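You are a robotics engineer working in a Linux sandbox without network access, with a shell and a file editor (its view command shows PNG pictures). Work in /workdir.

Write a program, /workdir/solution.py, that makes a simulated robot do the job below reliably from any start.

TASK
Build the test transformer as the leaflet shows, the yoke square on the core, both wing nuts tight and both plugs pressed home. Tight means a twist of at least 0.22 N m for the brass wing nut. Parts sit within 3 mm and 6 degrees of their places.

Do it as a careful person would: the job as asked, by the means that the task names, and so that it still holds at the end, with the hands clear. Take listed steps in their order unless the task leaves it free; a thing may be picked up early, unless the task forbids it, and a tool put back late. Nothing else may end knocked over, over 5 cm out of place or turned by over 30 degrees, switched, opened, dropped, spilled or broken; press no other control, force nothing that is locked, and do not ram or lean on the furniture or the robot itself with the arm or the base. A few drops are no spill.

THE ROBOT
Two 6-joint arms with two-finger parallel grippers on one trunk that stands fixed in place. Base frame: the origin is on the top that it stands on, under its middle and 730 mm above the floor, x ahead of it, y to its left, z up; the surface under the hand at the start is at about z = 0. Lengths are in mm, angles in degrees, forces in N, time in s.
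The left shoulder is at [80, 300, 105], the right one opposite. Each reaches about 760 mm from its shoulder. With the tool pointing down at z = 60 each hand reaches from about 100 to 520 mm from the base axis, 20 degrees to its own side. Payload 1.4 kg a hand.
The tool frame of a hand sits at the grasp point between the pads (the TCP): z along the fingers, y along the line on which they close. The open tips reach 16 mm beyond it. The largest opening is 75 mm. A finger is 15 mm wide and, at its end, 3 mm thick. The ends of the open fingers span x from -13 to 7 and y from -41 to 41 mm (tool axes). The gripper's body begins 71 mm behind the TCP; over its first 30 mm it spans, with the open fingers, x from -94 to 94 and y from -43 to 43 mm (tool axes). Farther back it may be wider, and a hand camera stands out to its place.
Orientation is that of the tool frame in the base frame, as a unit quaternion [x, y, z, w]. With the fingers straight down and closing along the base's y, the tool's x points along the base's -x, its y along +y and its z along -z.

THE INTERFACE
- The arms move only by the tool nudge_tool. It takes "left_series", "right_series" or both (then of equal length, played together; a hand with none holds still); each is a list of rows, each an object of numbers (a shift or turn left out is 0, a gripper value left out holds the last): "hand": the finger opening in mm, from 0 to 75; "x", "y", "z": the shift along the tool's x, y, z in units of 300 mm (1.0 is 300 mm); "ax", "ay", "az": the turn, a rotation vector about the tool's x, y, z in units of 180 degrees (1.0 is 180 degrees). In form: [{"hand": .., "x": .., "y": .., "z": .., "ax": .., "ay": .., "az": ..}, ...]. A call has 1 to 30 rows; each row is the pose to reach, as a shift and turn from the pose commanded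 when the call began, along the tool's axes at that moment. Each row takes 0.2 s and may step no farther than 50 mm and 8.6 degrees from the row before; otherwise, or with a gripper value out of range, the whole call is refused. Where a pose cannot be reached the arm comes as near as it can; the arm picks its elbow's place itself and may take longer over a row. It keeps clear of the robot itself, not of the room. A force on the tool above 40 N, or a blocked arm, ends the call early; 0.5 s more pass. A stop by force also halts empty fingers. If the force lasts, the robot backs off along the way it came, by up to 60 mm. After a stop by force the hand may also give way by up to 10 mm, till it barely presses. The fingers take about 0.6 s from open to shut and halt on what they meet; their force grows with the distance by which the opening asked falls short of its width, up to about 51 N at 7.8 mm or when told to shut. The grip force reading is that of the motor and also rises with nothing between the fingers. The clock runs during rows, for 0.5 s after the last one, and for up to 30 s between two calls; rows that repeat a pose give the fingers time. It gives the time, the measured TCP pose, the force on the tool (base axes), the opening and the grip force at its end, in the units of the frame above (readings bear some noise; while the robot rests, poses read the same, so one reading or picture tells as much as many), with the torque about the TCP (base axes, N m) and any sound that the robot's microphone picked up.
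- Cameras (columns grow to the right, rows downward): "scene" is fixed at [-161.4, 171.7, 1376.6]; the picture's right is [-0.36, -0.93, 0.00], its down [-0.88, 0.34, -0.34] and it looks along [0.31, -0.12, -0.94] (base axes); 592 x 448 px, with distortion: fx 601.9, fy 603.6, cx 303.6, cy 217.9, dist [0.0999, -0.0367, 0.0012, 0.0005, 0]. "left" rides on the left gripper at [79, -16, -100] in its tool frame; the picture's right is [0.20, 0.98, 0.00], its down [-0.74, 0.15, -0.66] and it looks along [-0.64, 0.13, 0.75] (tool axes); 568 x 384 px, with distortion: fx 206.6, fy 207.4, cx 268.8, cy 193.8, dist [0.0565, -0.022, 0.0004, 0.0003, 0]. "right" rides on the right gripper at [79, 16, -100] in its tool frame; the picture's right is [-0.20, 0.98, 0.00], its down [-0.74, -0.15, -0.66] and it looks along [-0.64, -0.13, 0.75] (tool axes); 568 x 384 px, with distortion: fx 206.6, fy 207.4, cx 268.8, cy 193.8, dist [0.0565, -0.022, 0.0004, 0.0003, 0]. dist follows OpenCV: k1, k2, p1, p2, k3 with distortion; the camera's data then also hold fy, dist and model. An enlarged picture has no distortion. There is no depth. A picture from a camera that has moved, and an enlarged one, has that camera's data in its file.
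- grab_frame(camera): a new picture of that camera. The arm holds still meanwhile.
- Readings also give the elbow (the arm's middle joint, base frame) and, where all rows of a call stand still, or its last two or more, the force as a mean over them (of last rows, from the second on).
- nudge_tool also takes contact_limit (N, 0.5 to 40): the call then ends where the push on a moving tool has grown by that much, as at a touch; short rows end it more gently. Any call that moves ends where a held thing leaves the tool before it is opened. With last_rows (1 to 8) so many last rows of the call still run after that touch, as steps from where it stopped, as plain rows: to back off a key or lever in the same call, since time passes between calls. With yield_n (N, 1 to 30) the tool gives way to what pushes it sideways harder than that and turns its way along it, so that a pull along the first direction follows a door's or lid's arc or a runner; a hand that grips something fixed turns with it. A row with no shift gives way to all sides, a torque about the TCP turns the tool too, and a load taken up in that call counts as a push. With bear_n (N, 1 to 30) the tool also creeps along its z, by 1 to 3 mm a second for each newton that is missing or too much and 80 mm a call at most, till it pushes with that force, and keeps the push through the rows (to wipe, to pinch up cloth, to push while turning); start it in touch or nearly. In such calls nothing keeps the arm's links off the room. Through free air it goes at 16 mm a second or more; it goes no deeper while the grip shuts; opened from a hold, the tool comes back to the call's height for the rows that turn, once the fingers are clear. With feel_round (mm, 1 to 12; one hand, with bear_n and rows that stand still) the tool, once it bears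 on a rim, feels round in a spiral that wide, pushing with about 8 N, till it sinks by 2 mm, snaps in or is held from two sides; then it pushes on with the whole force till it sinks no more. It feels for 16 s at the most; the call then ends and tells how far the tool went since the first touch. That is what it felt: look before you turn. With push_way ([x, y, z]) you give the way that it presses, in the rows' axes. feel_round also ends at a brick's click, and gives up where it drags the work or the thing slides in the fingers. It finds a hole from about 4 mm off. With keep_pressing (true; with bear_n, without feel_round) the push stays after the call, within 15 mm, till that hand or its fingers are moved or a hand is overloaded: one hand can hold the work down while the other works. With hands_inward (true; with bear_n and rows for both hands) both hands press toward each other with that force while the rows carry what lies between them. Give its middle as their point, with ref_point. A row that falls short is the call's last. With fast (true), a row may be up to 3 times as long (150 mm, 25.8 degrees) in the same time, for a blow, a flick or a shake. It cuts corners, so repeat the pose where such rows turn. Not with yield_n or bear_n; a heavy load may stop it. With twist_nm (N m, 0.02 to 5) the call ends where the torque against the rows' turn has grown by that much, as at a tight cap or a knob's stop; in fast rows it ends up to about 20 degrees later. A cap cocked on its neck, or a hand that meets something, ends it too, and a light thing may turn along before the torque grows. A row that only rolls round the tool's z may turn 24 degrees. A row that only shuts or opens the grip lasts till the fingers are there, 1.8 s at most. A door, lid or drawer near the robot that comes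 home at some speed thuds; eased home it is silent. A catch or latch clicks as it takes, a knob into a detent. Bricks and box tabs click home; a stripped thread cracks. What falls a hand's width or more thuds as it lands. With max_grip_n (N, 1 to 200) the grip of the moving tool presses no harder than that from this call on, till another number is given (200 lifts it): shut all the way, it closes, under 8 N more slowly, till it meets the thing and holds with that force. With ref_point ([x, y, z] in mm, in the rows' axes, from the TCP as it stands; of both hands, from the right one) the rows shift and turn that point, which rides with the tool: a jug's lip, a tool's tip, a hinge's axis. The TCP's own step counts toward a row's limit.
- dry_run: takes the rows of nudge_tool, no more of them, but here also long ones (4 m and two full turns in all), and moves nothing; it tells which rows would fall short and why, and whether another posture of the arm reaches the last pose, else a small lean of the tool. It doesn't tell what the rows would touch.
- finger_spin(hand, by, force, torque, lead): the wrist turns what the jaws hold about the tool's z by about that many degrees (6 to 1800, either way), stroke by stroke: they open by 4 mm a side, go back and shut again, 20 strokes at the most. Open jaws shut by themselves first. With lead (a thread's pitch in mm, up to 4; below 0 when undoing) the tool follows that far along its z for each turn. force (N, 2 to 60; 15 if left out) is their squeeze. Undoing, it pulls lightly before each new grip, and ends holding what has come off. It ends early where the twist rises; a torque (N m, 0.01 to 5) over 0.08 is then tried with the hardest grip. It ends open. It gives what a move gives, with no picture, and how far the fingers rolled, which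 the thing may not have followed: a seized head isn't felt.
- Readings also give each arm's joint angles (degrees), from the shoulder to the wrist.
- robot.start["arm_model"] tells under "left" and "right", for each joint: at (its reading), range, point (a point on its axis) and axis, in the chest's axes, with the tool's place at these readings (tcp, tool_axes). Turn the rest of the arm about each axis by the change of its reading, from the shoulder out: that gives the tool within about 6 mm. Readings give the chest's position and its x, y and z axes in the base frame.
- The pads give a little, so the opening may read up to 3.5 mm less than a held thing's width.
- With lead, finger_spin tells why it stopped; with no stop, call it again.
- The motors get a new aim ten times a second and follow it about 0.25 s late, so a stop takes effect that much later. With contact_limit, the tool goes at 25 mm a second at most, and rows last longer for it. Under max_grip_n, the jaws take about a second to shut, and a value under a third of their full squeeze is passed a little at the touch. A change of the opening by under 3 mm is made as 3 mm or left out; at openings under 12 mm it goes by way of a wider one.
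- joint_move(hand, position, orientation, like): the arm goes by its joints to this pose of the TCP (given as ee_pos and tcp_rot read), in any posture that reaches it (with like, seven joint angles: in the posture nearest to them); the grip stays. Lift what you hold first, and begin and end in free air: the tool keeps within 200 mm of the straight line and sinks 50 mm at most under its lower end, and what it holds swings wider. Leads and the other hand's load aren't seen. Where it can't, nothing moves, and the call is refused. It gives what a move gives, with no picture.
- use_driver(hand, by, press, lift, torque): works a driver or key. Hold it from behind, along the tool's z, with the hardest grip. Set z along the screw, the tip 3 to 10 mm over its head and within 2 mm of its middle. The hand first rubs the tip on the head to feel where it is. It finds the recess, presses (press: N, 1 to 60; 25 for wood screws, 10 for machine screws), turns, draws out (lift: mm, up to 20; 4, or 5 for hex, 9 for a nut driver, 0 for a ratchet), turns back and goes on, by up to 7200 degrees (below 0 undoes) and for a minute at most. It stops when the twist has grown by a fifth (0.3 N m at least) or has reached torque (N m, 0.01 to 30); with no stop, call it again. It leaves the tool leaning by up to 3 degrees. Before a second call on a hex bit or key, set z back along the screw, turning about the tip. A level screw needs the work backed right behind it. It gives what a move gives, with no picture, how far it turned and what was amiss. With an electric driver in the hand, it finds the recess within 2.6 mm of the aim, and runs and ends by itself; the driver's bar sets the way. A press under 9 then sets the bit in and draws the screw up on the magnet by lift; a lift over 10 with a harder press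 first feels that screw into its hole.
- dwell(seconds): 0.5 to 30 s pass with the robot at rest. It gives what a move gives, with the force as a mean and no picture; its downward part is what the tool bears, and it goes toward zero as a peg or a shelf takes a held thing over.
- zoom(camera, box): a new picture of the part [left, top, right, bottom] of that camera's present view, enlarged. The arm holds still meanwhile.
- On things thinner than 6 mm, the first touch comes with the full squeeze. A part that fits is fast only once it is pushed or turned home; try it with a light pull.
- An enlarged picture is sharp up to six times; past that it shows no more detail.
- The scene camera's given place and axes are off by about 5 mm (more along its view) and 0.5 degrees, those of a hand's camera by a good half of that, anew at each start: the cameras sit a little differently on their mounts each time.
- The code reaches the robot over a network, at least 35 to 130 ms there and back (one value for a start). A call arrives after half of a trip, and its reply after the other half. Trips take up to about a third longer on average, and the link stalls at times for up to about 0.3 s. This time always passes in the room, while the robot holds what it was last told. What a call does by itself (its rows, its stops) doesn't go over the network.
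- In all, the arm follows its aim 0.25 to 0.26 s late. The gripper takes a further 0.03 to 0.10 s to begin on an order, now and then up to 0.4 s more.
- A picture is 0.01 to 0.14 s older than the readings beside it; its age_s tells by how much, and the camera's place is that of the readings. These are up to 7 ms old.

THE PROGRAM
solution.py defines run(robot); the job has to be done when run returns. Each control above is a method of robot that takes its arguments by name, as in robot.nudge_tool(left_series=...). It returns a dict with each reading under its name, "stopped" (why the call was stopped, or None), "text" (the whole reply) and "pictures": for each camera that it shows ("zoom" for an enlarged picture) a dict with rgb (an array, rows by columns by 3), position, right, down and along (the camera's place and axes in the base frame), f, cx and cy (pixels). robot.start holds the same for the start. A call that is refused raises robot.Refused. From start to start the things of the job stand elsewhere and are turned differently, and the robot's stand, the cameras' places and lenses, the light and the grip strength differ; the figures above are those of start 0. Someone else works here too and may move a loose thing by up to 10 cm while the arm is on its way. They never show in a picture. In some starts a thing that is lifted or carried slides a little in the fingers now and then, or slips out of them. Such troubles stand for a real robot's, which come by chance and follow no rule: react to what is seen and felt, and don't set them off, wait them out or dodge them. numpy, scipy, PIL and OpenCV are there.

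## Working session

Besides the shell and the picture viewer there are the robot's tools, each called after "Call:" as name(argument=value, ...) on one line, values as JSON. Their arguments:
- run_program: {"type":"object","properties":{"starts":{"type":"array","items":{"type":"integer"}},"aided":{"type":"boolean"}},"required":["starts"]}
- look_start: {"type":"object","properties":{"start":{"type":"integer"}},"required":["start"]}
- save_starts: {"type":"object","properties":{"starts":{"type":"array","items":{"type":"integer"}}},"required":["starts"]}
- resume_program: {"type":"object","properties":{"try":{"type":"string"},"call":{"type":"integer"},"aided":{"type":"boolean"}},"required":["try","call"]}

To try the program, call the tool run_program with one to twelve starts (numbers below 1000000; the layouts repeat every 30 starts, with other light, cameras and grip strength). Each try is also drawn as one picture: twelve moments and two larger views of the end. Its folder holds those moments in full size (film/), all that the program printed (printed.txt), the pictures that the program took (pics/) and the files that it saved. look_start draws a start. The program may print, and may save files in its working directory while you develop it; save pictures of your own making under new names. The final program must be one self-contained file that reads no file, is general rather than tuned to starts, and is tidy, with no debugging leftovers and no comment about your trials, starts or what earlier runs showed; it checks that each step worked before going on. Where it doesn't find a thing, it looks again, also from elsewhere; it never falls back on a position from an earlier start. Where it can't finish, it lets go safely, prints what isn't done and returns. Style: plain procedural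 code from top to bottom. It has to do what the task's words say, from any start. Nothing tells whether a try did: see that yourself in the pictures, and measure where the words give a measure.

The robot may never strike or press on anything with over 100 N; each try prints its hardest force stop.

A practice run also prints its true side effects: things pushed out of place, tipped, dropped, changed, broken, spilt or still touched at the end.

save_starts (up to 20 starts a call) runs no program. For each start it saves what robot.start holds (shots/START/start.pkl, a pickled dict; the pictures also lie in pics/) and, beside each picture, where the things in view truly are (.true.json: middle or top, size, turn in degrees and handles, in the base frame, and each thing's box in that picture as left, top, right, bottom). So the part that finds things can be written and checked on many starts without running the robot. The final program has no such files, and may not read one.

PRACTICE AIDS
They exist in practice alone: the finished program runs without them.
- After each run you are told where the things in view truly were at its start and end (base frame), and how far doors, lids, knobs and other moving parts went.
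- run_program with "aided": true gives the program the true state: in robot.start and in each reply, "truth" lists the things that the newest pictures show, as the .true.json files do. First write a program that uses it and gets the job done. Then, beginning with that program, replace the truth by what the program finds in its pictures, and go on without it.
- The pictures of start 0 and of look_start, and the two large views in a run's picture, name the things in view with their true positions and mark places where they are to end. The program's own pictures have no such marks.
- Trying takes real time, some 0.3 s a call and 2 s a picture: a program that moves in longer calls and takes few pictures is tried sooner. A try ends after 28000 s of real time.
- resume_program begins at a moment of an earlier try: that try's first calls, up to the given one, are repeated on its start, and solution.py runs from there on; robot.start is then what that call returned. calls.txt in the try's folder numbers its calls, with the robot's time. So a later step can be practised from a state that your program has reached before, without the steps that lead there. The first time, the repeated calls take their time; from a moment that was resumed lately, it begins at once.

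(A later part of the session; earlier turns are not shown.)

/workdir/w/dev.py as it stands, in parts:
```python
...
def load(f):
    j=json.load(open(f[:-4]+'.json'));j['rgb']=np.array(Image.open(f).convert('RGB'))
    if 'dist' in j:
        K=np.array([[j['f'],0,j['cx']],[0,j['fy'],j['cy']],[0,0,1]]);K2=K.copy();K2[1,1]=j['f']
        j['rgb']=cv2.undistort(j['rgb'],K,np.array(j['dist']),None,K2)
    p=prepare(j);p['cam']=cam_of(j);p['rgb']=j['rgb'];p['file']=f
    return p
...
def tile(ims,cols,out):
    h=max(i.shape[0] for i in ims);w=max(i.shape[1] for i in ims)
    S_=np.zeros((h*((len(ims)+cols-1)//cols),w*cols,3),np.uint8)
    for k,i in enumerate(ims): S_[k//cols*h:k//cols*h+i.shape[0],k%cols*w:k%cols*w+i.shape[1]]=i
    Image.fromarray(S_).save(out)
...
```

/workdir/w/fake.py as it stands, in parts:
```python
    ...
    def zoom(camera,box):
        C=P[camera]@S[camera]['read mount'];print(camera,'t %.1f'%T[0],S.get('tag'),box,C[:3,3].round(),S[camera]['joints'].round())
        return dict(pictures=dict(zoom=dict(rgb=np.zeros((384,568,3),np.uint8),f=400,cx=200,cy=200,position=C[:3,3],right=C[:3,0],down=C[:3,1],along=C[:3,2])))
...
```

Call:
run_program(starts=[1,2,3,4,6,7,10,12,13,17,20,24], aided=true)

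```text
start 1: the program ran to its end; ended at 99 s after 75 calls; force stops 0; side effects: none; picture: runs/008_start1/film.png
truly, at the start (base frame, mm): fibre spacer middle [259.0, 191.0, 14.0], turned -54.0 degrees; red coil middle [381.0, 199.0, 35.0], turned -147.0 degrees; fibre spacer middle [270.0, -175.0, 14.0], turned -90.0 degrees; blue coil middle [371.0, -230.0, 35.0], turned 93.0 degrees; insulating plate middle [280.0, 335.0, 25.0], turned -90.0 degrees; iron yoke middle [380.0, 335.0, 23.0], turned -86.0 degrees; clamp bar middle [455.0, 270.0, 26.0], turned -90.0 degrees; brass wing nut middle [279.0, -284.0, 18.0], turned 114.0 degrees; brass wing nut middle [299.0, -340.0, 18.0], turned -102.0 degrees; bridging plug middle [411.0, -315.0, 17.0], turned -169.0 degrees; lamp plug middle [386.0, -443.0, 16.0], turned -72.0 degrees; black measuring lead middle [461.0, 472.0, 2.0]; yellow measuring lead middle [462.0, -472.0, 2.0]; transformer leaflet middle [645.0, 228.0, 133.0], turned -90.0 degrees; red measuring lead middle [461.0, 525.0, 2.0]; blue measuring lead middle [461.0, -525.0, 2.0]
truly, at the end (base frame, mm): fibre spacer middle [259.0, 191.0, 14.0], turned -54.0 degrees; red coil middle [381.0, 199.0, 35.0], turned -147.0 degrees; fibre spacer middle [270.0, -175.0, 14.0], turned -90.0 degrees; blue coil middle [371.0, -230.0, 35.0], turned 93.0 degrees; insulating plate middle [280.0, 335.0, 25.0], turned -90.0 degrees; iron yoke middle [380.0, 335.0, 23.0], turned -86.0 degrees; clamp bar middle [455.0, 270.0, 26.0], turned -90.0 degrees; brass wing nut middle [279.0, -284.0, 18.0], turned 114.0 degrees; brass wing nut middle [299.0, -340.0, 18.0], turned -102.0 degrees; bridging plug middle [411.0, -315.0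, 17.0], turned -169.0 degrees; lamp plug middle [386.0, -443.0, 16.0], turned -72.0 degrees; transformer stand middle [345.0, 0.0, 89.0], turned -90.0 degrees; transformer kit board middle [365.0, 0.0, 13.0], turned -90.0 degrees; yellow measuring lead middle [462.0, -472.0, 2.0]; blue measuring lead middle [461.0, -525.0, 2.0]; blue antistatic t-shirt middle [635.0, -117.0, 49.0], its own corners (two of the hem, then the upper outer ends) [[543.0, -126.0, 10.0], [645.0, -98.0, 7.0], [554.0, -246.0, 17.0], [567.0, -58.0, 6.0]], the middle of its top edge [743.0, -149.0, 10.0], 12% lying open

start 2: the program ran to its end; ended at 99 s after 75 calls; force stops 0; side effects: none; picture: runs/008_start2/film.png
truly, at the start (base frame, mm): fibre spacer middle [259.0, 255.0, 14.0], turned 76.0 degrees; red coil middle [358.0, 242.0, 35.0], turned -65.0 degrees; fibre spacer middle [264.0, -165.0, 14.0], turned 126.0 degrees; blue coil middle [357.0, -142.0, 35.0], turned -110.0 degrees; insulating plate middle [280.0, 385.0, 25.0], turned -90.0 degrees; iron yoke middle [380.0, 385.0, 23.0], turned -86.0 degrees; clamp bar middle [455.0, 320.0, 26.0], turned -90.0 degrees; brass wing nut middle [332.0, -220.0, 18.0], turned -143.0 degrees; brass wing nut middle [335.0, -291.0, 18.0], turned -99.0 degrees; bridging plug middle [430.0, -271.0, 17.0], turned 12.0 degrees; lamp plug middle [423.0, -374.0, 17.0], turned -119.0 degrees; yellow measuring lead middle [462.0, -422.0, 2.0]; blue measuring lead middle [461.0, -475.0, 2.0]; transformer leaflet middle [645.0, 278.0, 133.0], turned -90.0 degrees; yellow test plug middle [592.0, -408.0, 7.0], turned -90.0 degrees; black measuring lead middle [461.0, 522.0, 2.0]
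truly, at the end (base frame, mm): fibre spacer middle [259.0, 255.0, 14.0], turned 76.0 degrees; red coil middle [358.0, 242.0, 35.0], turned -65.0 degrees; fibre spacer middle [264.0, -165.0, 14.0], turned 126.0 degrees; blue coil middle [357.0, -142.0, 35.0], turned -110.0 degrees; insulating plate middle [280.0, 385.0, 25.0], turned -90.0 degrees; iron yoke middle [380.0, 385.0, 23.0], turned -86.0 degrees; clamp bar middle [455.0, 320.0, 26.0], turned -90.0 degrees; brass wing nut middle [332.0, -220.0, 18.0], turned -143.0 degrees; brass wing nut middle [335.0, -291.0, 18.0], turned -99.0 degrees; bridging plug middle [430.0, -271.0, 17.0], turned 12.0 degrees; lamp plug middle [423.0, -374.0, 17.0], turned -119.0 degrees; transformer stand middle [345.0, 50.0, 89.0], turned -90.0 degrees; transformer kit board middle [365.0, 50.0, 13.0], turned -90.0 degrees; yellow measuring lead middle [462.0, -422.0, 2.0]; blue measuring lead middle [461.0, -475.0, 2.0]; blue antistatic t-shirt middle [635.0, -67.0, 49.0], its own corners (two of the hem, then the upper outer ends) [[543.0, -76.0, 10.0], [645.0, -48.0, 7.0], [554.0, -196.0, 17.0], [567.0, -8.0, 6.0]], the middle of its top edge [743.0, -99.0, 10.0], 12% lying open

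start 3: the program ran to its end; ended at 63 s after 57 calls; force stops 0; side effects: none; picture: runs/008_start3/film.png
truly, at the start (base frame, mm): fibre spacer middle [210.0, 119.0, 14.0], turned 158.0 degrees; red coil middle [327.0, 168.0, 35.0], turned -136.0 degrees; fibre spacer middle [220.0, -225.0, 14.0], turned -90.0 degrees; blue coil middle [360.0, -239.0, 35.0], turned -4.0 degrees; insulating plate middle [230.0, 285.0, 25.0], turned -90.0 degrees; iron yoke middle [330.0, 285.0, 23.0], turned -86.0 degrees; clamp bar middle [405.0, 220.0, 26.0], turned -90.0 degrees; brass wing nut middle [220.0, -390.0, 20.0], turned -60.0 degrees; bridging plug middle [220.0, -292.0, 17.0], turned 121.0 degrees; lamp plug middle [329.0, -496.0, 15.0], turned -104.0 degrees; black measuring lead middle [411.0, 422.0, 2.0]; red measuring lead middle [411.0, 475.0, 2.0]; transformer leaflet middle [595.0, 178.0, 133.0], turned -90.0 degrees; washing basket middle [593.0, -190.0, 60.0], turned -90.0 degrees; blue antistatic t-shirt middle [585.0, -167.0, 49.0], its own corners (two of the hem, then the upper outer ends) [[493.0, -176.0, 10.0], [595.0, -148.0, 7.0], [504.0, -296.0, 17.0], [517.0, -108.0, 6.0]], the middle of its top edge [693.0, -199.0, 10.0], 12% lying open; red test plug middle [542.0, 461.0, 7.0], turned -90.0 degrees
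truly, at the end (base frame, mm): fibre spacer middle [210.0, 119.0, 14.0], turned 158.0 degrees; red coil middle [327.0, 168.0, 35.0], turned -136.0 degrees; fibre spacer middle [220.0, -225.0, 14.0], turned -90.0 degrees; blue coil middle [360.0, -239.0, 35.0], turned -4.0 degrees; insulating plate middle [230.0, 285.0, 25.0], turned -90.0 degrees; iron yoke middle [330.0, 285.0, 23.0], turned -86.0 degrees; clamp bar middle [405.0, 220.0, 26.0], turned -90.0 degrees; brass wing nut middle [255.0, -338.0, 18.0], turned 85.0 degrees; brass wing nut middle [220.0, -390.0, 20.0], turned -60.0 degrees; bridging plug middle [220.0, -292.0, 17.0], turned 121.0 degrees; lamp plug middle [329.0, -496.0, 15.0], turned -104.0 degrees; transformer stand middle [295.0, -50.0, 89.0], turned -90.0 degrees; transformer kit board middle [315.0, -50.0, 13.0], turned -90.0 degrees; black measuring lead middle [411.0, 422.0, 2.0]; red measuring lead middle [411.0, 475.0, 2.0]; blue antistatic t-shirt middle [585.0, -167.0, 49.0], its own corners (two of the hem, then the upper outer ends) [[493.0, -176.0, 10.0], [595.0, -148.0, 7.0], [504.0, -296.0, 17.0], [517.0, -108.0, 6.0]], the middle of its top edge [693.0, -199.0, 10.0], 12% lying open

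start 4: the program ran to its end; ended at 93 s after 75 calls; force stops 0; side effects: none; picture: runs/008_start4/film.png
truly, at the start (base frame, mm): fibre spacer middle [266.0, 191.0, 14.0], turned 8.0 degrees; red coil middle [378.0, 217.0, 35.0], turned -141.0 degrees; fibre spacer middle [291.0, -291.0, 14.0], turned -7.0 degrees; blue coil middle [287.0, -179.0, 35.0], turned 114.0 degrees; insulating plate middle [280.0, 335.0, 25.0], turned -90.0 degrees; iron yoke middle [380.0, 335.0, 23.0], turned -86.0 degrees; clamp bar middle [455.0, 270.0, 26.0], turned -90.0 degrees; brass wing nut middle [428.0, -201.0, 18.0], turned 83.0 degrees; brass wing nut middle [429.0, -302.0, 18.0], turned -90.0 degrees; bridging plug middle [369.0, -231.0, 17.0], turned 93.0 degrees; lamp plug middle [448.0, -95.0, 17.0], turned 62.0 degrees; black measuring lead middle [461.0, 472.0, 2.0]; yellow measuring lead middle [462.0, -472.0, 2.0]; transformer leaflet middle [645.0, 228.0, 133.0], turned -90.0 degrees; red measuring lead middle [461.0, 525.0, 2.0]; blue measuring lead middle [461.0, -525.0, 2.0]
truly, at the end (base frame, mm): fibre spacer middle [266.0, 191.0, 14.0], turned 8.0 degrees; red coil middle [378.0, 217.0, 35.0], turned -141.0 degrees; fibre spacer middle [291.0, -291.0, 14.0], turned -7.0 degrees; blue coil middle [287.0, -179.0, 35.0], turned 114.0 degrees; insulating plate middle [280.0, 335.0, 25.0], turned -90.0 degrees; iron yoke middle [380.0, 335.0, 23.0], turned -86.0 degrees; clamp bar middle [455.0, 270.0, 26.0], turned -90.0 degrees; brass wing nut middle [428.0, -201.0, 18.0], turned 83.0 degrees; brass wing nut middle [429.0, -302.0, 18.0], turned -90.0 degrees; bridging plug middle [369.0, -231.0, 17.0], turned 93.0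 degrees; lamp plug middle [448.0, -95.0, 17.0], turned 62.0 degrees; transformer stand middle [345.0, 0.0, 89.0], turned -90.0 degrees; transformer kit board middle [365.0, 0.0, 13.0], turned -90.0 degrees; yellow measuring lead middle [462.0, -472.0, 2.0]; blue measuring lead middle [461.0, -525.0, 2.0]; transformer leaflet middle [645.0, 228.0, 133.0], turned -90.0 degrees

start 6: the program ran to its end; ended at 98 s after 75 calls; force stops 0; side effects: none; picture: runs/008_start6/film.png
truly, at the start (base frame, mm): fibre spacer middle [270.0, 125.0, 14.0], turned -90.0 degrees; red coil middle [384.0, 150.0, 35.0], turned 174.0 degrees; fibre spacer middle [270.0, -225.0, 14.0], turned -90.0 degrees; blue coil middle [367.0, -266.0, 35.0], turned -6.0 degrees; insulating plate middle [280.0, 285.0, 25.0], turned -90.0 degrees; iron yoke middle [380.0, 285.0, 23.0], turned -86.0 degrees; clamp bar middle [455.0, 220.0, 26.0], turned -90.0 degrees; brass wing nut middle [401.0, -190.0, 18.0], turned -165.0 degrees; brass wing nut middle [331.0, -348.0, 18.0], turned 103.0 degrees; bridging plug middle [413.0, -400.0, 17.0], turned -117.0 degrees; lamp plug middle [472.0, -369.0, 17.0], turned 14.0 degrees; black measuring lead middle [461.0, 422.0, 2.0]; red measuring lead middle [461.0, 475.0, 2.0]; black test plug middle [592.0, 408.0, 7.0], turned -90.0 degrees; yellow measuring lead middle [462.0, -522.0, 2.0]; transformer stand middle [345.0, -50.0, 89.0], turned -90.0 degrees
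truly, at the end (base frame, mm): red coil middle [384.0, 150.0, 35.0], turned 174.0 degrees; fibre spacer middle [270.0, -225.0, 14.0], turned -90.0 degrees; blue coil middle [367.0, -266.0, 35.0], turned -6.0 degrees; insulating plate middle [280.0, 285.0, 25.0], turned -90.0 degrees; iron yoke middle [380.0, 285.0, 23.0], turned -86.0 degrees; clamp bar middle [455.0, 220.0, 26.0], turned -90.0 degrees; brass wing nut middle [401.0, -190.0, 18.0], turned -165.0 degrees; brass wing nut middle [331.0, -348.0, 18.0], turned 103.0 degrees; bridging plug middle [413.0, -400.0, 17.0], turned -117.0 degrees; lamp plug middle [472.0, -369.0, 17.0], turned 14.0 degrees; transformer stand middle [345.0, -50.0, 89.0], turned -90.0 degrees; transformer kit board middle [365.0, -50.0, 13.0], turned -90.0 degrees; black measuring lead middle [461.0, 422.0, 2.0]; red measuring lead middle [461.0, 475.0, 2.0]; blue antistatic t-shirt middle [635.0, -167.0, 49.0], its own corners (two of the hem, then the upper outer ends) [[543.0, -176.0, 10.0], [645.0, -148.0, 7.0], [554.0, -296.0, 17.0], [567.0, -108.0, 6.0]], the middle of its top edge [743.0, -199.0, 10.0], 12% lying open; washing basket middle [643.0, -190.0, 60.0], turned -90.0 degrees

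start 7: the program ran to its end; ended at 61 s after 57 calls; force stops 0; side effects: none; picture: runs/008_start7/film.png
truly, at the start (base frame, mm): fibre spacer middle [220.0, 275.0, 14.0], turned -90.0 degrees; red coil middle [328.0, 317.0, 35.0], turned 1.0 degrees; fibre spacer middle [220.0, -75.0, 14.0], turned -90.0 degrees; blue coil middle [360.0, -79.0, 35.0], turned 93.0 degrees; insulating plate middle [230.0, 435.0, 25.0], turned -90.0 degrees; iron yoke middle [330.0, 435.0, 23.0], turned -86.0 degrees; clamp bar middle [405.0, 370.0, 26.0], turned -90.0 degrees; brass wing nut middle [229.0, -152.0, 18.0], turned -142.0 degrees; brass wing nut middle [246.0, -238.0, 18.0], turned 153.0 degrees; bridging plug middle [340.0, -187.0, 31.0], turned -77.0 degrees; lamp plug middle [365.0, -298.0, 17.0], turned -90.0 degrees; yellow measuring lead middle [412.0, -372.0, 2.0]; blue measuring lead middle [411.0, -425.0, 2.0]; transformer leaflet middle [595.0, 328.0, 133.0], turned -90.0 degrees; yellow test plug middle [542.0, -358.0, 7.0], turned -90.0 degrees; yellow test plug middle [542.0, -386.0, 7.0], turned -90.0 degrees
truly, at the end (base frame, mm): fibre spacer middle [220.0, 275.0, 14.0], turned -90.0 degrees; red coil middle [328.0, 317.0, 35.0], turned 1.0 degrees; fibre spacer middle [220.0, -75.0, 14.0], turned -90.0 degrees; blue coil middle [360.0, -79.0, 35.0], turned 93.0 degrees; insulating plate middle [230.0, 435.0, 25.0], turned -90.0 degrees; iron yoke middle [330.0, 435.0, 23.0], turned -86.0 degrees; clamp bar middle [405.0, 370.0, 26.0], turned -90.0 degrees; brass wing nut middle [229.0, -152.0, 18.0], turned -142.0 degrees; brass wing nut middle [246.0, -238.0, 18.0], turned 153.0 degrees; bridging plug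 middle [340.0, -187.0, 31.0], turned -77.0 degrees; lamp plug middle [365.0, -298.0, 17.0], turned -90.0 degrees; transformer stand middle [295.0, 100.0, 89.0], turned -90.0 degrees; transformer kit board middle [315.0, 100.0, 13.0], turned -90.0 degrees; blue measuring lead middle [411.0, -425.0, 2.0]; yellow measuring lead middle [412.0, -372.0, 2.0]; blue test plug middle [542.0, -439.0, 7.0], turned -90.0 degrees

start 10: the program ran to its end; ended at 95 s after 75 calls; force stops 0; side effects: none; picture: runs/008_start10/film.png
truly, at the start (base frame, mm): fibre spacer middle [262.0, 267.0, 14.0], turned -179.0 degrees; red coil middle [357.0, 280.0, 35.0], turned -86.0 degrees; fibre spacer middle [270.0, -75.0, 14.0], turned -90.0 degrees; blue coil middle [357.0, -92.0, 35.0], turned -110.0 degrees; insulating plate middle [280.0, 435.0, 25.0], turned -90.0 degrees; iron yoke middle [380.0, 435.0, 23.0], turned -86.0 degrees; clamp bar middle [455.0, 370.0, 26.0], turned -90.0 degrees; brass wing nut middle [268.0, -240.0, 18.0], turned 140.0 degrees; brass wing nut middle [328.0, -162.0, 18.0], turned -20.0 degrees; bridging plug middle [329.0, -215.0, 17.0], turned -133.0 degrees; lamp plug middle [467.0, -160.0, 17.0], turned 123.0 degrees; yellow measuring lead middle [462.0, -372.0, 2.0]; blue measuring lead middle [461.0, -425.0, 2.0]; transformer stand middle [345.0, 100.0, 89.0], turned -90.0 degrees; yellow test plug middle [592.0, -358.0, 7.0], turned -90.0 degrees; transformer kit board middle [365.0, 100.0, 13.0], turned -90.0 degrees
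truly, at the end (base frame, mm): fibre spacer middle [262.0, 267.0, 14.0], turned -179.0 degrees; red coil middle [357.0, 280.0, 35.0], turned -86.0 degrees; fibre spacer middle [270.0, -75.0, 14.0], turned -90.0 degrees; blue coil middle [357.0, -92.0, 35.0], turned -110.0 degrees; insulating plate middle [280.0, 435.0, 25.0], turned -90.0 degrees; iron yoke middle [380.0, 435.0, 23.0], turned -86.0 degrees; clamp bar middle [455.0, 370.0, 26.0], turned -90.0 degrees; brass wing nut middle [268.0, -240.0, 18.0], turned 140.0 degrees; brass wing nut middle [328.0, -162.0, 18.0], turned -20.0 degrees; bridging plug middle [329.0, -215.0, 17.0], turned -133.0 degrees; lamp plug middle [467.0, -160.0, 17.0], turned 123.0 degrees; transformer stand middle [345.0, 100.0, 89.0], turned -90.0 degrees; transformer kit board middle [365.0, 100.0, 13.0], turned -90.0 degrees; blue measuring lead middle [461.0, -425.0, 2.0]; yellow measuring lead middle [462.0, -372.0, 2.0]; transformer leaflet middle [645.0, 328.0, 133.0], turned -90.0 degrees

start 12: the program ran to its end; ended at 87 s after 75 calls; force stops 0; side effects: none; picture: runs/008_start12/film.png
truly, at the start (base frame, mm): fibre spacer middle [258.0, 99.0, 14.0], turned -169.0 degrees; red coil middle [380.0, 124.0, 35.0], turned -65.0 degrees; fibre spacer middle [277.0, -313.0, 14.0], turned -113.0 degrees; blue coil middle [391.0, -323.0, 35.0], turned -92.0 degrees; insulating plate middle [280.0, 235.0, 25.0], turned -90.0 degrees; iron yoke middle [380.0, 235.0, 23.0], turned -86.0 degrees; clamp bar middle [455.0, 170.0, 26.0], turned -90.0 degrees; brass wing nut middle [429.0, -437.0, 18.0], turned -47.0 degrees; brass wing nut middle [270.0, -440.0, 20.0], turned -60.0 degrees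; bridging plug middle [323.0, -380.0, 17.0], turned -66.0 degrees; lamp plug middle [423.0, -556.0, 12.0], turned -41.0 degrees; black measuring lead middle [461.0, 372.0, 2.0]; red measuring lead middle [461.0, 425.0, 2.0]; transformer stand middle [345.0, -100.0, 89.0], turned -90.0 degrees; black test plug middle [592.0, 358.0, 7.0], turned -90.0 degrees; transformer kit board middle [365.0, -100.0, 13.0], turned -90.0 degrees
truly, at the end (base frame, mm): fibre spacer middle [258.0, 99.0, 14.0], turned -169.0 degrees; red coil middle [380.0, 124.0, 35.0], turned -65.0 degrees; fibre spacer middle [277.0, -313.0, 14.0], turned -113.0 degrees; blue coil middle [391.0, -323.0, 35.0], turned -92.0 degrees; insulating plate middle [280.0, 235.0, 25.0], turned -90.0 degrees; iron yoke middle [380.0, 235.0, 23.0], turned -86.0 degrees; clamp bar middle [455.0, 170.0, 26.0], turned -90.0 degrees; brass wing nut middle [429.0, -437.0, 18.0], turned -47.0 degrees; brass wing nut middle [270.0, -440.0, 20.0], turned -60.0 degrees; bridging plug middle [323.0, -380.0, 17.0], turned -66.0 degrees; lamp plug middle [423.0, -556.0, 12.0], turned -41.0 degrees; transformer stand middle [345.0, -100.0, 89.0], turned -90.0 degrees; transformer kit board middle [365.0, -100.0, 13.0], turned -90.0 degrees; red measuring lead middle [461.0, 425.0, 2.0]; black measuring lead middle [461.0, 372.0, 2.0]; blue antistatic t-shirt middle [635.0, -217.0, 49.0], its own corners (two of the hem, then the upper outer ends) [[543.0, -226.0, 10.0], [645.0, -198.0, 7.0], [554.0, -346.0, 17.0], [567.0, -158.0, 6.0]], the middle of its top edge [743.0, -249.0, 10.0], 12% lying open

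start 13: the program ran to its end; ended at 94 s after 75 calls; force stops 0; side effects: none; picture: runs/008_start13/film.png
truly, at the start (base frame, mm): fibre spacer middle [291.0, 240.0, 14.0], turned -180.0 degrees; red coil middle [328.0, 149.0, 35.0], turned -91.0 degrees; fibre spacer middle [249.0, -190.0, 14.0], turned -54.0 degrees; blue coil middle [346.0, -211.0, 35.0], turned -31.0 degrees; insulating plate middle [230.0, 335.0, 25.0], turned -90.0 degrees; iron yoke middle [308.0, 337.0, 23.0], turned 121.0 degrees; clamp bar middle [405.0, 270.0, 26.0], turned -90.0 degrees; brass wing nut middle [209.0, -67.0, 18.0], turned -85.0 degrees; brass wing nut middle [362.0, -336.0, 18.0], turned -161.0 degrees; bridging plug middle [233.0, -327.0, 17.0], turned 3.0 degrees; lamp plug middle [416.0, -351.0, 17.0], turned 123.0 degrees; transformer leaflet middle [595.0, 228.0, 133.0], turned -90.0 degrees; black measuring lead middle [411.0, 472.0, 2.0]; yellow measuring lead middle [412.0, -472.0, 2.0]; yellow test plug middle [542.0, -458.0, 7.0], turned -90.0 degrees; red measuring lead middle [411.0, 525.0, 2.0]
truly, at the end (base frame, mm): fibre spacer middle [291.0, 240.0, 14.0], turned -180.0 degrees; red coil middle [328.0, 149.0, 35.0], turned -91.0 degrees; blue coil middle [346.0, -211.0, 35.0], turned -31.0 degrees; insulating plate middle [230.0, 335.0, 25.0], turned -90.0 degrees; iron yoke middle [308.0, 337.0, 23.0], turned 121.0 degrees; clamp bar middle [405.0, 270.0, 26.0], turned -90.0 degrees; brass wing nut middle [209.0, -67.0, 18.0], turned -85.0 degrees; brass wing nut middle [362.0, -336.0, 18.0], turned -161.0 degrees; bridging plug middle [233.0, -327.0, 17.0], turned 3.0 degrees; lamp plug middle [416.0, -351.0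, 17.0], turned 123.0 degrees; transformer stand middle [295.0, 0.0, 89.0], turned -90.0 degrees; transformer kit board middle [315.0, 0.0, 13.0], turned -90.0 degrees; yellow measuring lead middle [412.0, -472.0, 2.0]; blue measuring lead middle [411.0, -525.0, 2.0]; transformer leaflet middle [595.0, 228.0, 133.0], turned -90.0 degrees; yellow test plug middle [542.0, -458.0, 7.0], turned -90.0 degrees

start 17: the program ran to its end; ended at 97 s after 75 calls; force stops 0; side effects: none; picture: runs/008_start17/film.png
truly, at the start (base frame, mm): fibre spacer middle [270.0, 175.0, 14.0], turned -90.0 degrees; red coil middle [387.0, 196.0, 35.0], turned -67.0 degrees; fibre spacer middle [432.0, -287.0, 14.0], turned -97.0 degrees; blue coil middle [327.0, -172.0, 35.0], turned -18.0 degrees; insulating plate middle [280.0, 335.0, 25.0], turned -90.0 degrees; iron yoke middle [395.0, 307.0, 23.0], turned 80.0 degrees; clamp bar middle [455.0, 270.0, 26.0], turned -90.0 degrees; brass wing nut middle [297.0, -264.0, 18.0], turned -45.0 degrees; brass wing nut middle [403.0, -133.0, 18.0], turned -19.0 degrees; lamp plug middle [361.0, -439.0, 17.0], turned -50.0 degrees; black measuring lead middle [461.0, 472.0, 2.0]; yellow measuring lead middle [462.0, -472.0, 2.0]; transformer leaflet middle [645.0, 228.0, 133.0], turned -90.0 degrees; red measuring lead middle [461.0, 525.0, 2.0]; blue measuring lead middle [461.0, -525.0, 2.0]; yellow test plug middle [592.0, -458.0, 7.0], turned -90.0 degrees
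truly, at the end (base frame, mm): fibre spacer middle [270.0, 175.0, 14.0], turned -90.0 degrees; red coil middle [387.0, 196.0, 35.0], turned -67.0 degrees; fibre spacer middle [432.0, -287.0, 14.0], turned -97.0 degrees; blue coil middle [327.0, -172.0, 35.0], turned -18.0 degrees; insulating plate middle [280.0, 335.0, 25.0], turned -90.0 degrees; iron yoke middle [395.0, 307.0, 23.0], turned 80.0 degrees; clamp bar middle [455.0, 270.0, 26.0], turned -90.0 degrees; brass wing nut middle [297.0, -264.0, 18.0], turned -45.0 degrees; brass wing nut middle [403.0, -133.0, 18.0], turned -19.0 degrees; bridging plug middle [257.0, -131.0, 17.0], turned 26.0 degrees; lamp plug middle [361.0, -439.0, 17.0], turned -50.0 degrees; transformer stand middle [345.0, 0.0, 89.0], turned -90.0 degrees; transformer kit board middle [365.0, 0.0, 13.0], turned -90.0 degrees; yellow measuring lead middle [462.0, -472.0, 2.0]; blue measuring lead middle [461.0, -525.0, 2.0]; transformer leaflet middle [645.0, 228.0, 133.0], turned -90.0 degrees

start 20: the program ran to its end; ended at 92 s after 75 calls; force stops 0; side effects: none; picture: runs/008_start20/film.png
truly, at the start (base frame, mm): fibre spacer middle [266.0, 253.0, 14.0], turned 77.0 degrees; red coil middle [390.0, 304.0, 35.0], turned -18.0 degrees; fibre spacer middle [260.0, -109.0, 14.0], turned 48.0 degrees; blue coil middle [354.0, -63.0, 35.0], turned -107.0 degrees; insulating plate middle [280.0, 435.0, 25.0], turned -90.0 degrees; iron yoke middle [380.0, 435.0, 23.0], turned -86.0 degrees; clamp bar middle [455.0, 370.0, 26.0], turned -90.0 degrees; brass wing nut middle [431.0, -30.0, 18.0], turned 93.0 degrees; brass wing nut middle [276.0, -183.0, 18.0], turned -83.0 degrees; bridging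 plug middle [408.0, -157.0, 17.0], turned -5.0 degrees; lamp plug middle [427.0, -292.0, 17.0], turned -30.0 degrees; yellow measuring lead middle [462.0, -372.0, 2.0]; blue measuring lead middle [461.0, -425.0, 2.0]; black measuring lead middle [461.0, 572.0, 2.0]; red measuring lead middle [461.0, 625.0, 2.0]; yellow test plug middle [592.0, -358.0, 7.0], turned -90.0 degrees
truly, at the end (base frame, mm): fibre spacer middle [266.0, 253.0, 14.0], turned 77.0 degrees; red coil middle [390.0, 304.0, 35.0], turned -18.0 degrees; fibre spacer middle [260.0, -109.0, 14.0], turned 48.0 degrees; blue coil middle [354.0, -63.0, 35.0], turned -107.0 degrees; insulating plate middle [280.0, 435.0, 25.0], turned -90.0 degrees; iron yoke middle [380.0, 435.0, 23.0], turned -86.0 degrees; clamp bar middle [455.0, 370.0, 26.0], turned -90.0 degrees; brass wing nut middle [431.0, -30.0, 18.0], turned 93.0 degrees; brass wing nut middle [276.0, -183.0, 18.0], turned -83.0 degrees; bridging plug middle [408.0, -157.0, 17.0], turned -5.0 degrees; lamp plug middle [427.0, -292.0, 17.0], turned -30.0 degrees; transformer stand middle [345.0, 100.0, 89.0], turned -90.0 degrees; transformer kit board middle [365.0, 100.0, 13.0], turned -90.0 degrees; blue measuring lead middle [461.0, -425.0, 2.0]; yellow measuring lead middle [462.0, -372.0, 2.0]; transformer leaflet middle [645.0, 328.0, 133.0], turned -90.0 degrees

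start 24: the program ran to its end; ended at 89 s after 75 calls; force stops 0; side effects: none; picture: runs/008_start24/film.png
truly, at the start (base frame, mm): fibre spacer middle [270.0, 275.0, 14.0], turned -90.0 degrees; red coil middle [357.0, 264.0, 35.0], turned 152.0 degrees; fibre spacer middle [279.0, -168.0, 14.0], turned 91.0 degrees; blue coil middle [401.0, -111.0, 35.0], turned 135.0 degrees; insulating plate middle [280.0, 435.0, 25.0], turned -90.0 degrees; iron yoke middle [376.0, 369.0, 23.0], turned 160.0 degrees; clamp bar middle [455.0, 370.0, 26.0], turned -90.0 degrees; brass wing nut middle [407.0, -216.0, 18.0], turned -74.0 degrees; brass wing nut middle [261.0, -22.0, 18.0], turned 79.0 degrees; bridging plug middle [370.0, -190.0, 32.0], turned -90.0 degrees; lamp plug middle [485.0, -70.0, 17.0], turned 95.0 degrees; yellow measuring lead middle [462.0, -372.0, 2.0]; blue measuring lead middle [461.0, -425.0, 2.0]; transformer stand middle [345.0, 100.0, 89.0], turned -90.0 degrees; transformer kit board middle [365.0, 100.0, 13.0], turned -90.0 degrees; yellow test plug middle [592.0, -358.0, 7.0], turned -90.0 degrees
truly, at the end (base frame, mm): fibre spacer middle [270.0, 275.0, 14.0], turned -90.0 degrees; red coil middle [357.0, 264.0, 35.0], turned 152.0 degrees; fibre spacer middle [279.0, -168.0, 14.0], turned 91.0 degrees; blue coil middle [401.0, -111.0, 35.0], turned 135.0 degrees; insulating plate middle [280.0, 435.0, 25.0], turned -90.0 degrees; iron yoke middle [376.0, 369.0, 23.0], turned 160.0 degrees; clamp bar middle [455.0, 370.0, 26.0], turned -90.0 degrees; brass wing nut middle [407.0, -216.0, 18.0], turned -74.0 degrees; brass wing nut middle [261.0, -22.0, 18.0], turned 79.0 degrees; bridging plug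 middle [370.0, -190.0, 32.0], turned -90.0 degrees; lamp plug middle [485.0, -70.0, 17.0], turned 95.0 degrees; transformer stand middle [345.0, 100.0, 89.0], turned -90.0 degrees; transformer kit board middle [365.0, 100.0, 13.0], turned -90.0 degrees; blue measuring lead middle [461.0, -425.0, 2.0]; yellow measuring lead middle [462.0, -372.0, 2.0]; blue antistatic t-shirt middle [635.0, -17.0, 49.0], its own corners (two of the hem, then the upper outer ends) [[543.0, -26.0, 10.0], [645.0, 2.0, 7.0], [554.0, -146.0, 17.0], [567.0, 42.0, 6.0]], the middle of its top edge [743.0, -49.0, 10.0], 12% lying open
```

```bash
cd /workdir && ls runs/008_start1 runs/008_start1/pics | head -30 | tr '\n' ' '; cat >> w/dev.py <<'EOF'
def shots(run):
    """[(file, side, tag, log entry, last reply)]"""
    L=pickle.load(open(run+'/log.pkl','rb'));fs=sorted(glob.glob(run+'/pics/*zoom.png'));Z=[];last=None
    for e in L:
        if 'left_ee_pos' in e['reply']: last=e['reply']
        if e['name']=='zoom': Z.append((fs[len(Z)],e['args']['camera'],e['tag'],e,last))
    return Z
def truth(n):
    th={}
    for cam in('scene','right','left'):
        for t in json.load(open(f'/workdir/shots/{n%30}/pics/000_{cam}.true.json'))['things']: th[t['name'],tuple(t['centre'])]=t
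    return list(th.values())
def offset(n):
    t=[t for t in truth(n) if t['name']=='insulating plate'][0];return np.array(t['centre'][:2])-(280,335)
def start_of(n): return pickle.load(open(f'/workdir/shots/{n}/start.pkl','rb'))
EOF
python3 - <<'EOF'
import sys; sys.path.insert(0,'/workdir/w')
from dev import *
Z=shots('runs/008_start1')
tile([np.array(Image.open(z[0]).convert('RGB')) for z in Z[:20]],4,'w/a.png')
ims=[]
for n in (2,3,4,6,7,10,12,13,17,20,24,1):
    Z=[z for z in shots(f'runs/008_start{n}') if z[2]=='survey']
    ims+=[np.array(Image.open(Z[k][0]).convert('RGB').resize((426,288))) for k in (2,6)]
tile(ims,4,'w/b.png')
EOF
```

```text
runs/008_start1: calls.txt film film.png log.pkl pics printed.txt solution.py  runs/008_start1/pics: 000_left.json 000_left.png 000_right.json 000_right.png 000_scene.json 000_scene.png 001_zoom.json 001_zoom.png 002_zoom.json 002_zoom.png 004_zoom.json 004_zoom.png 005_zoom.json 005_zoom.png 006_zoom.json 006_zoom.png 009_zoom.json 009_zoom.png 011_zoom.json 011_zoom.png 
```

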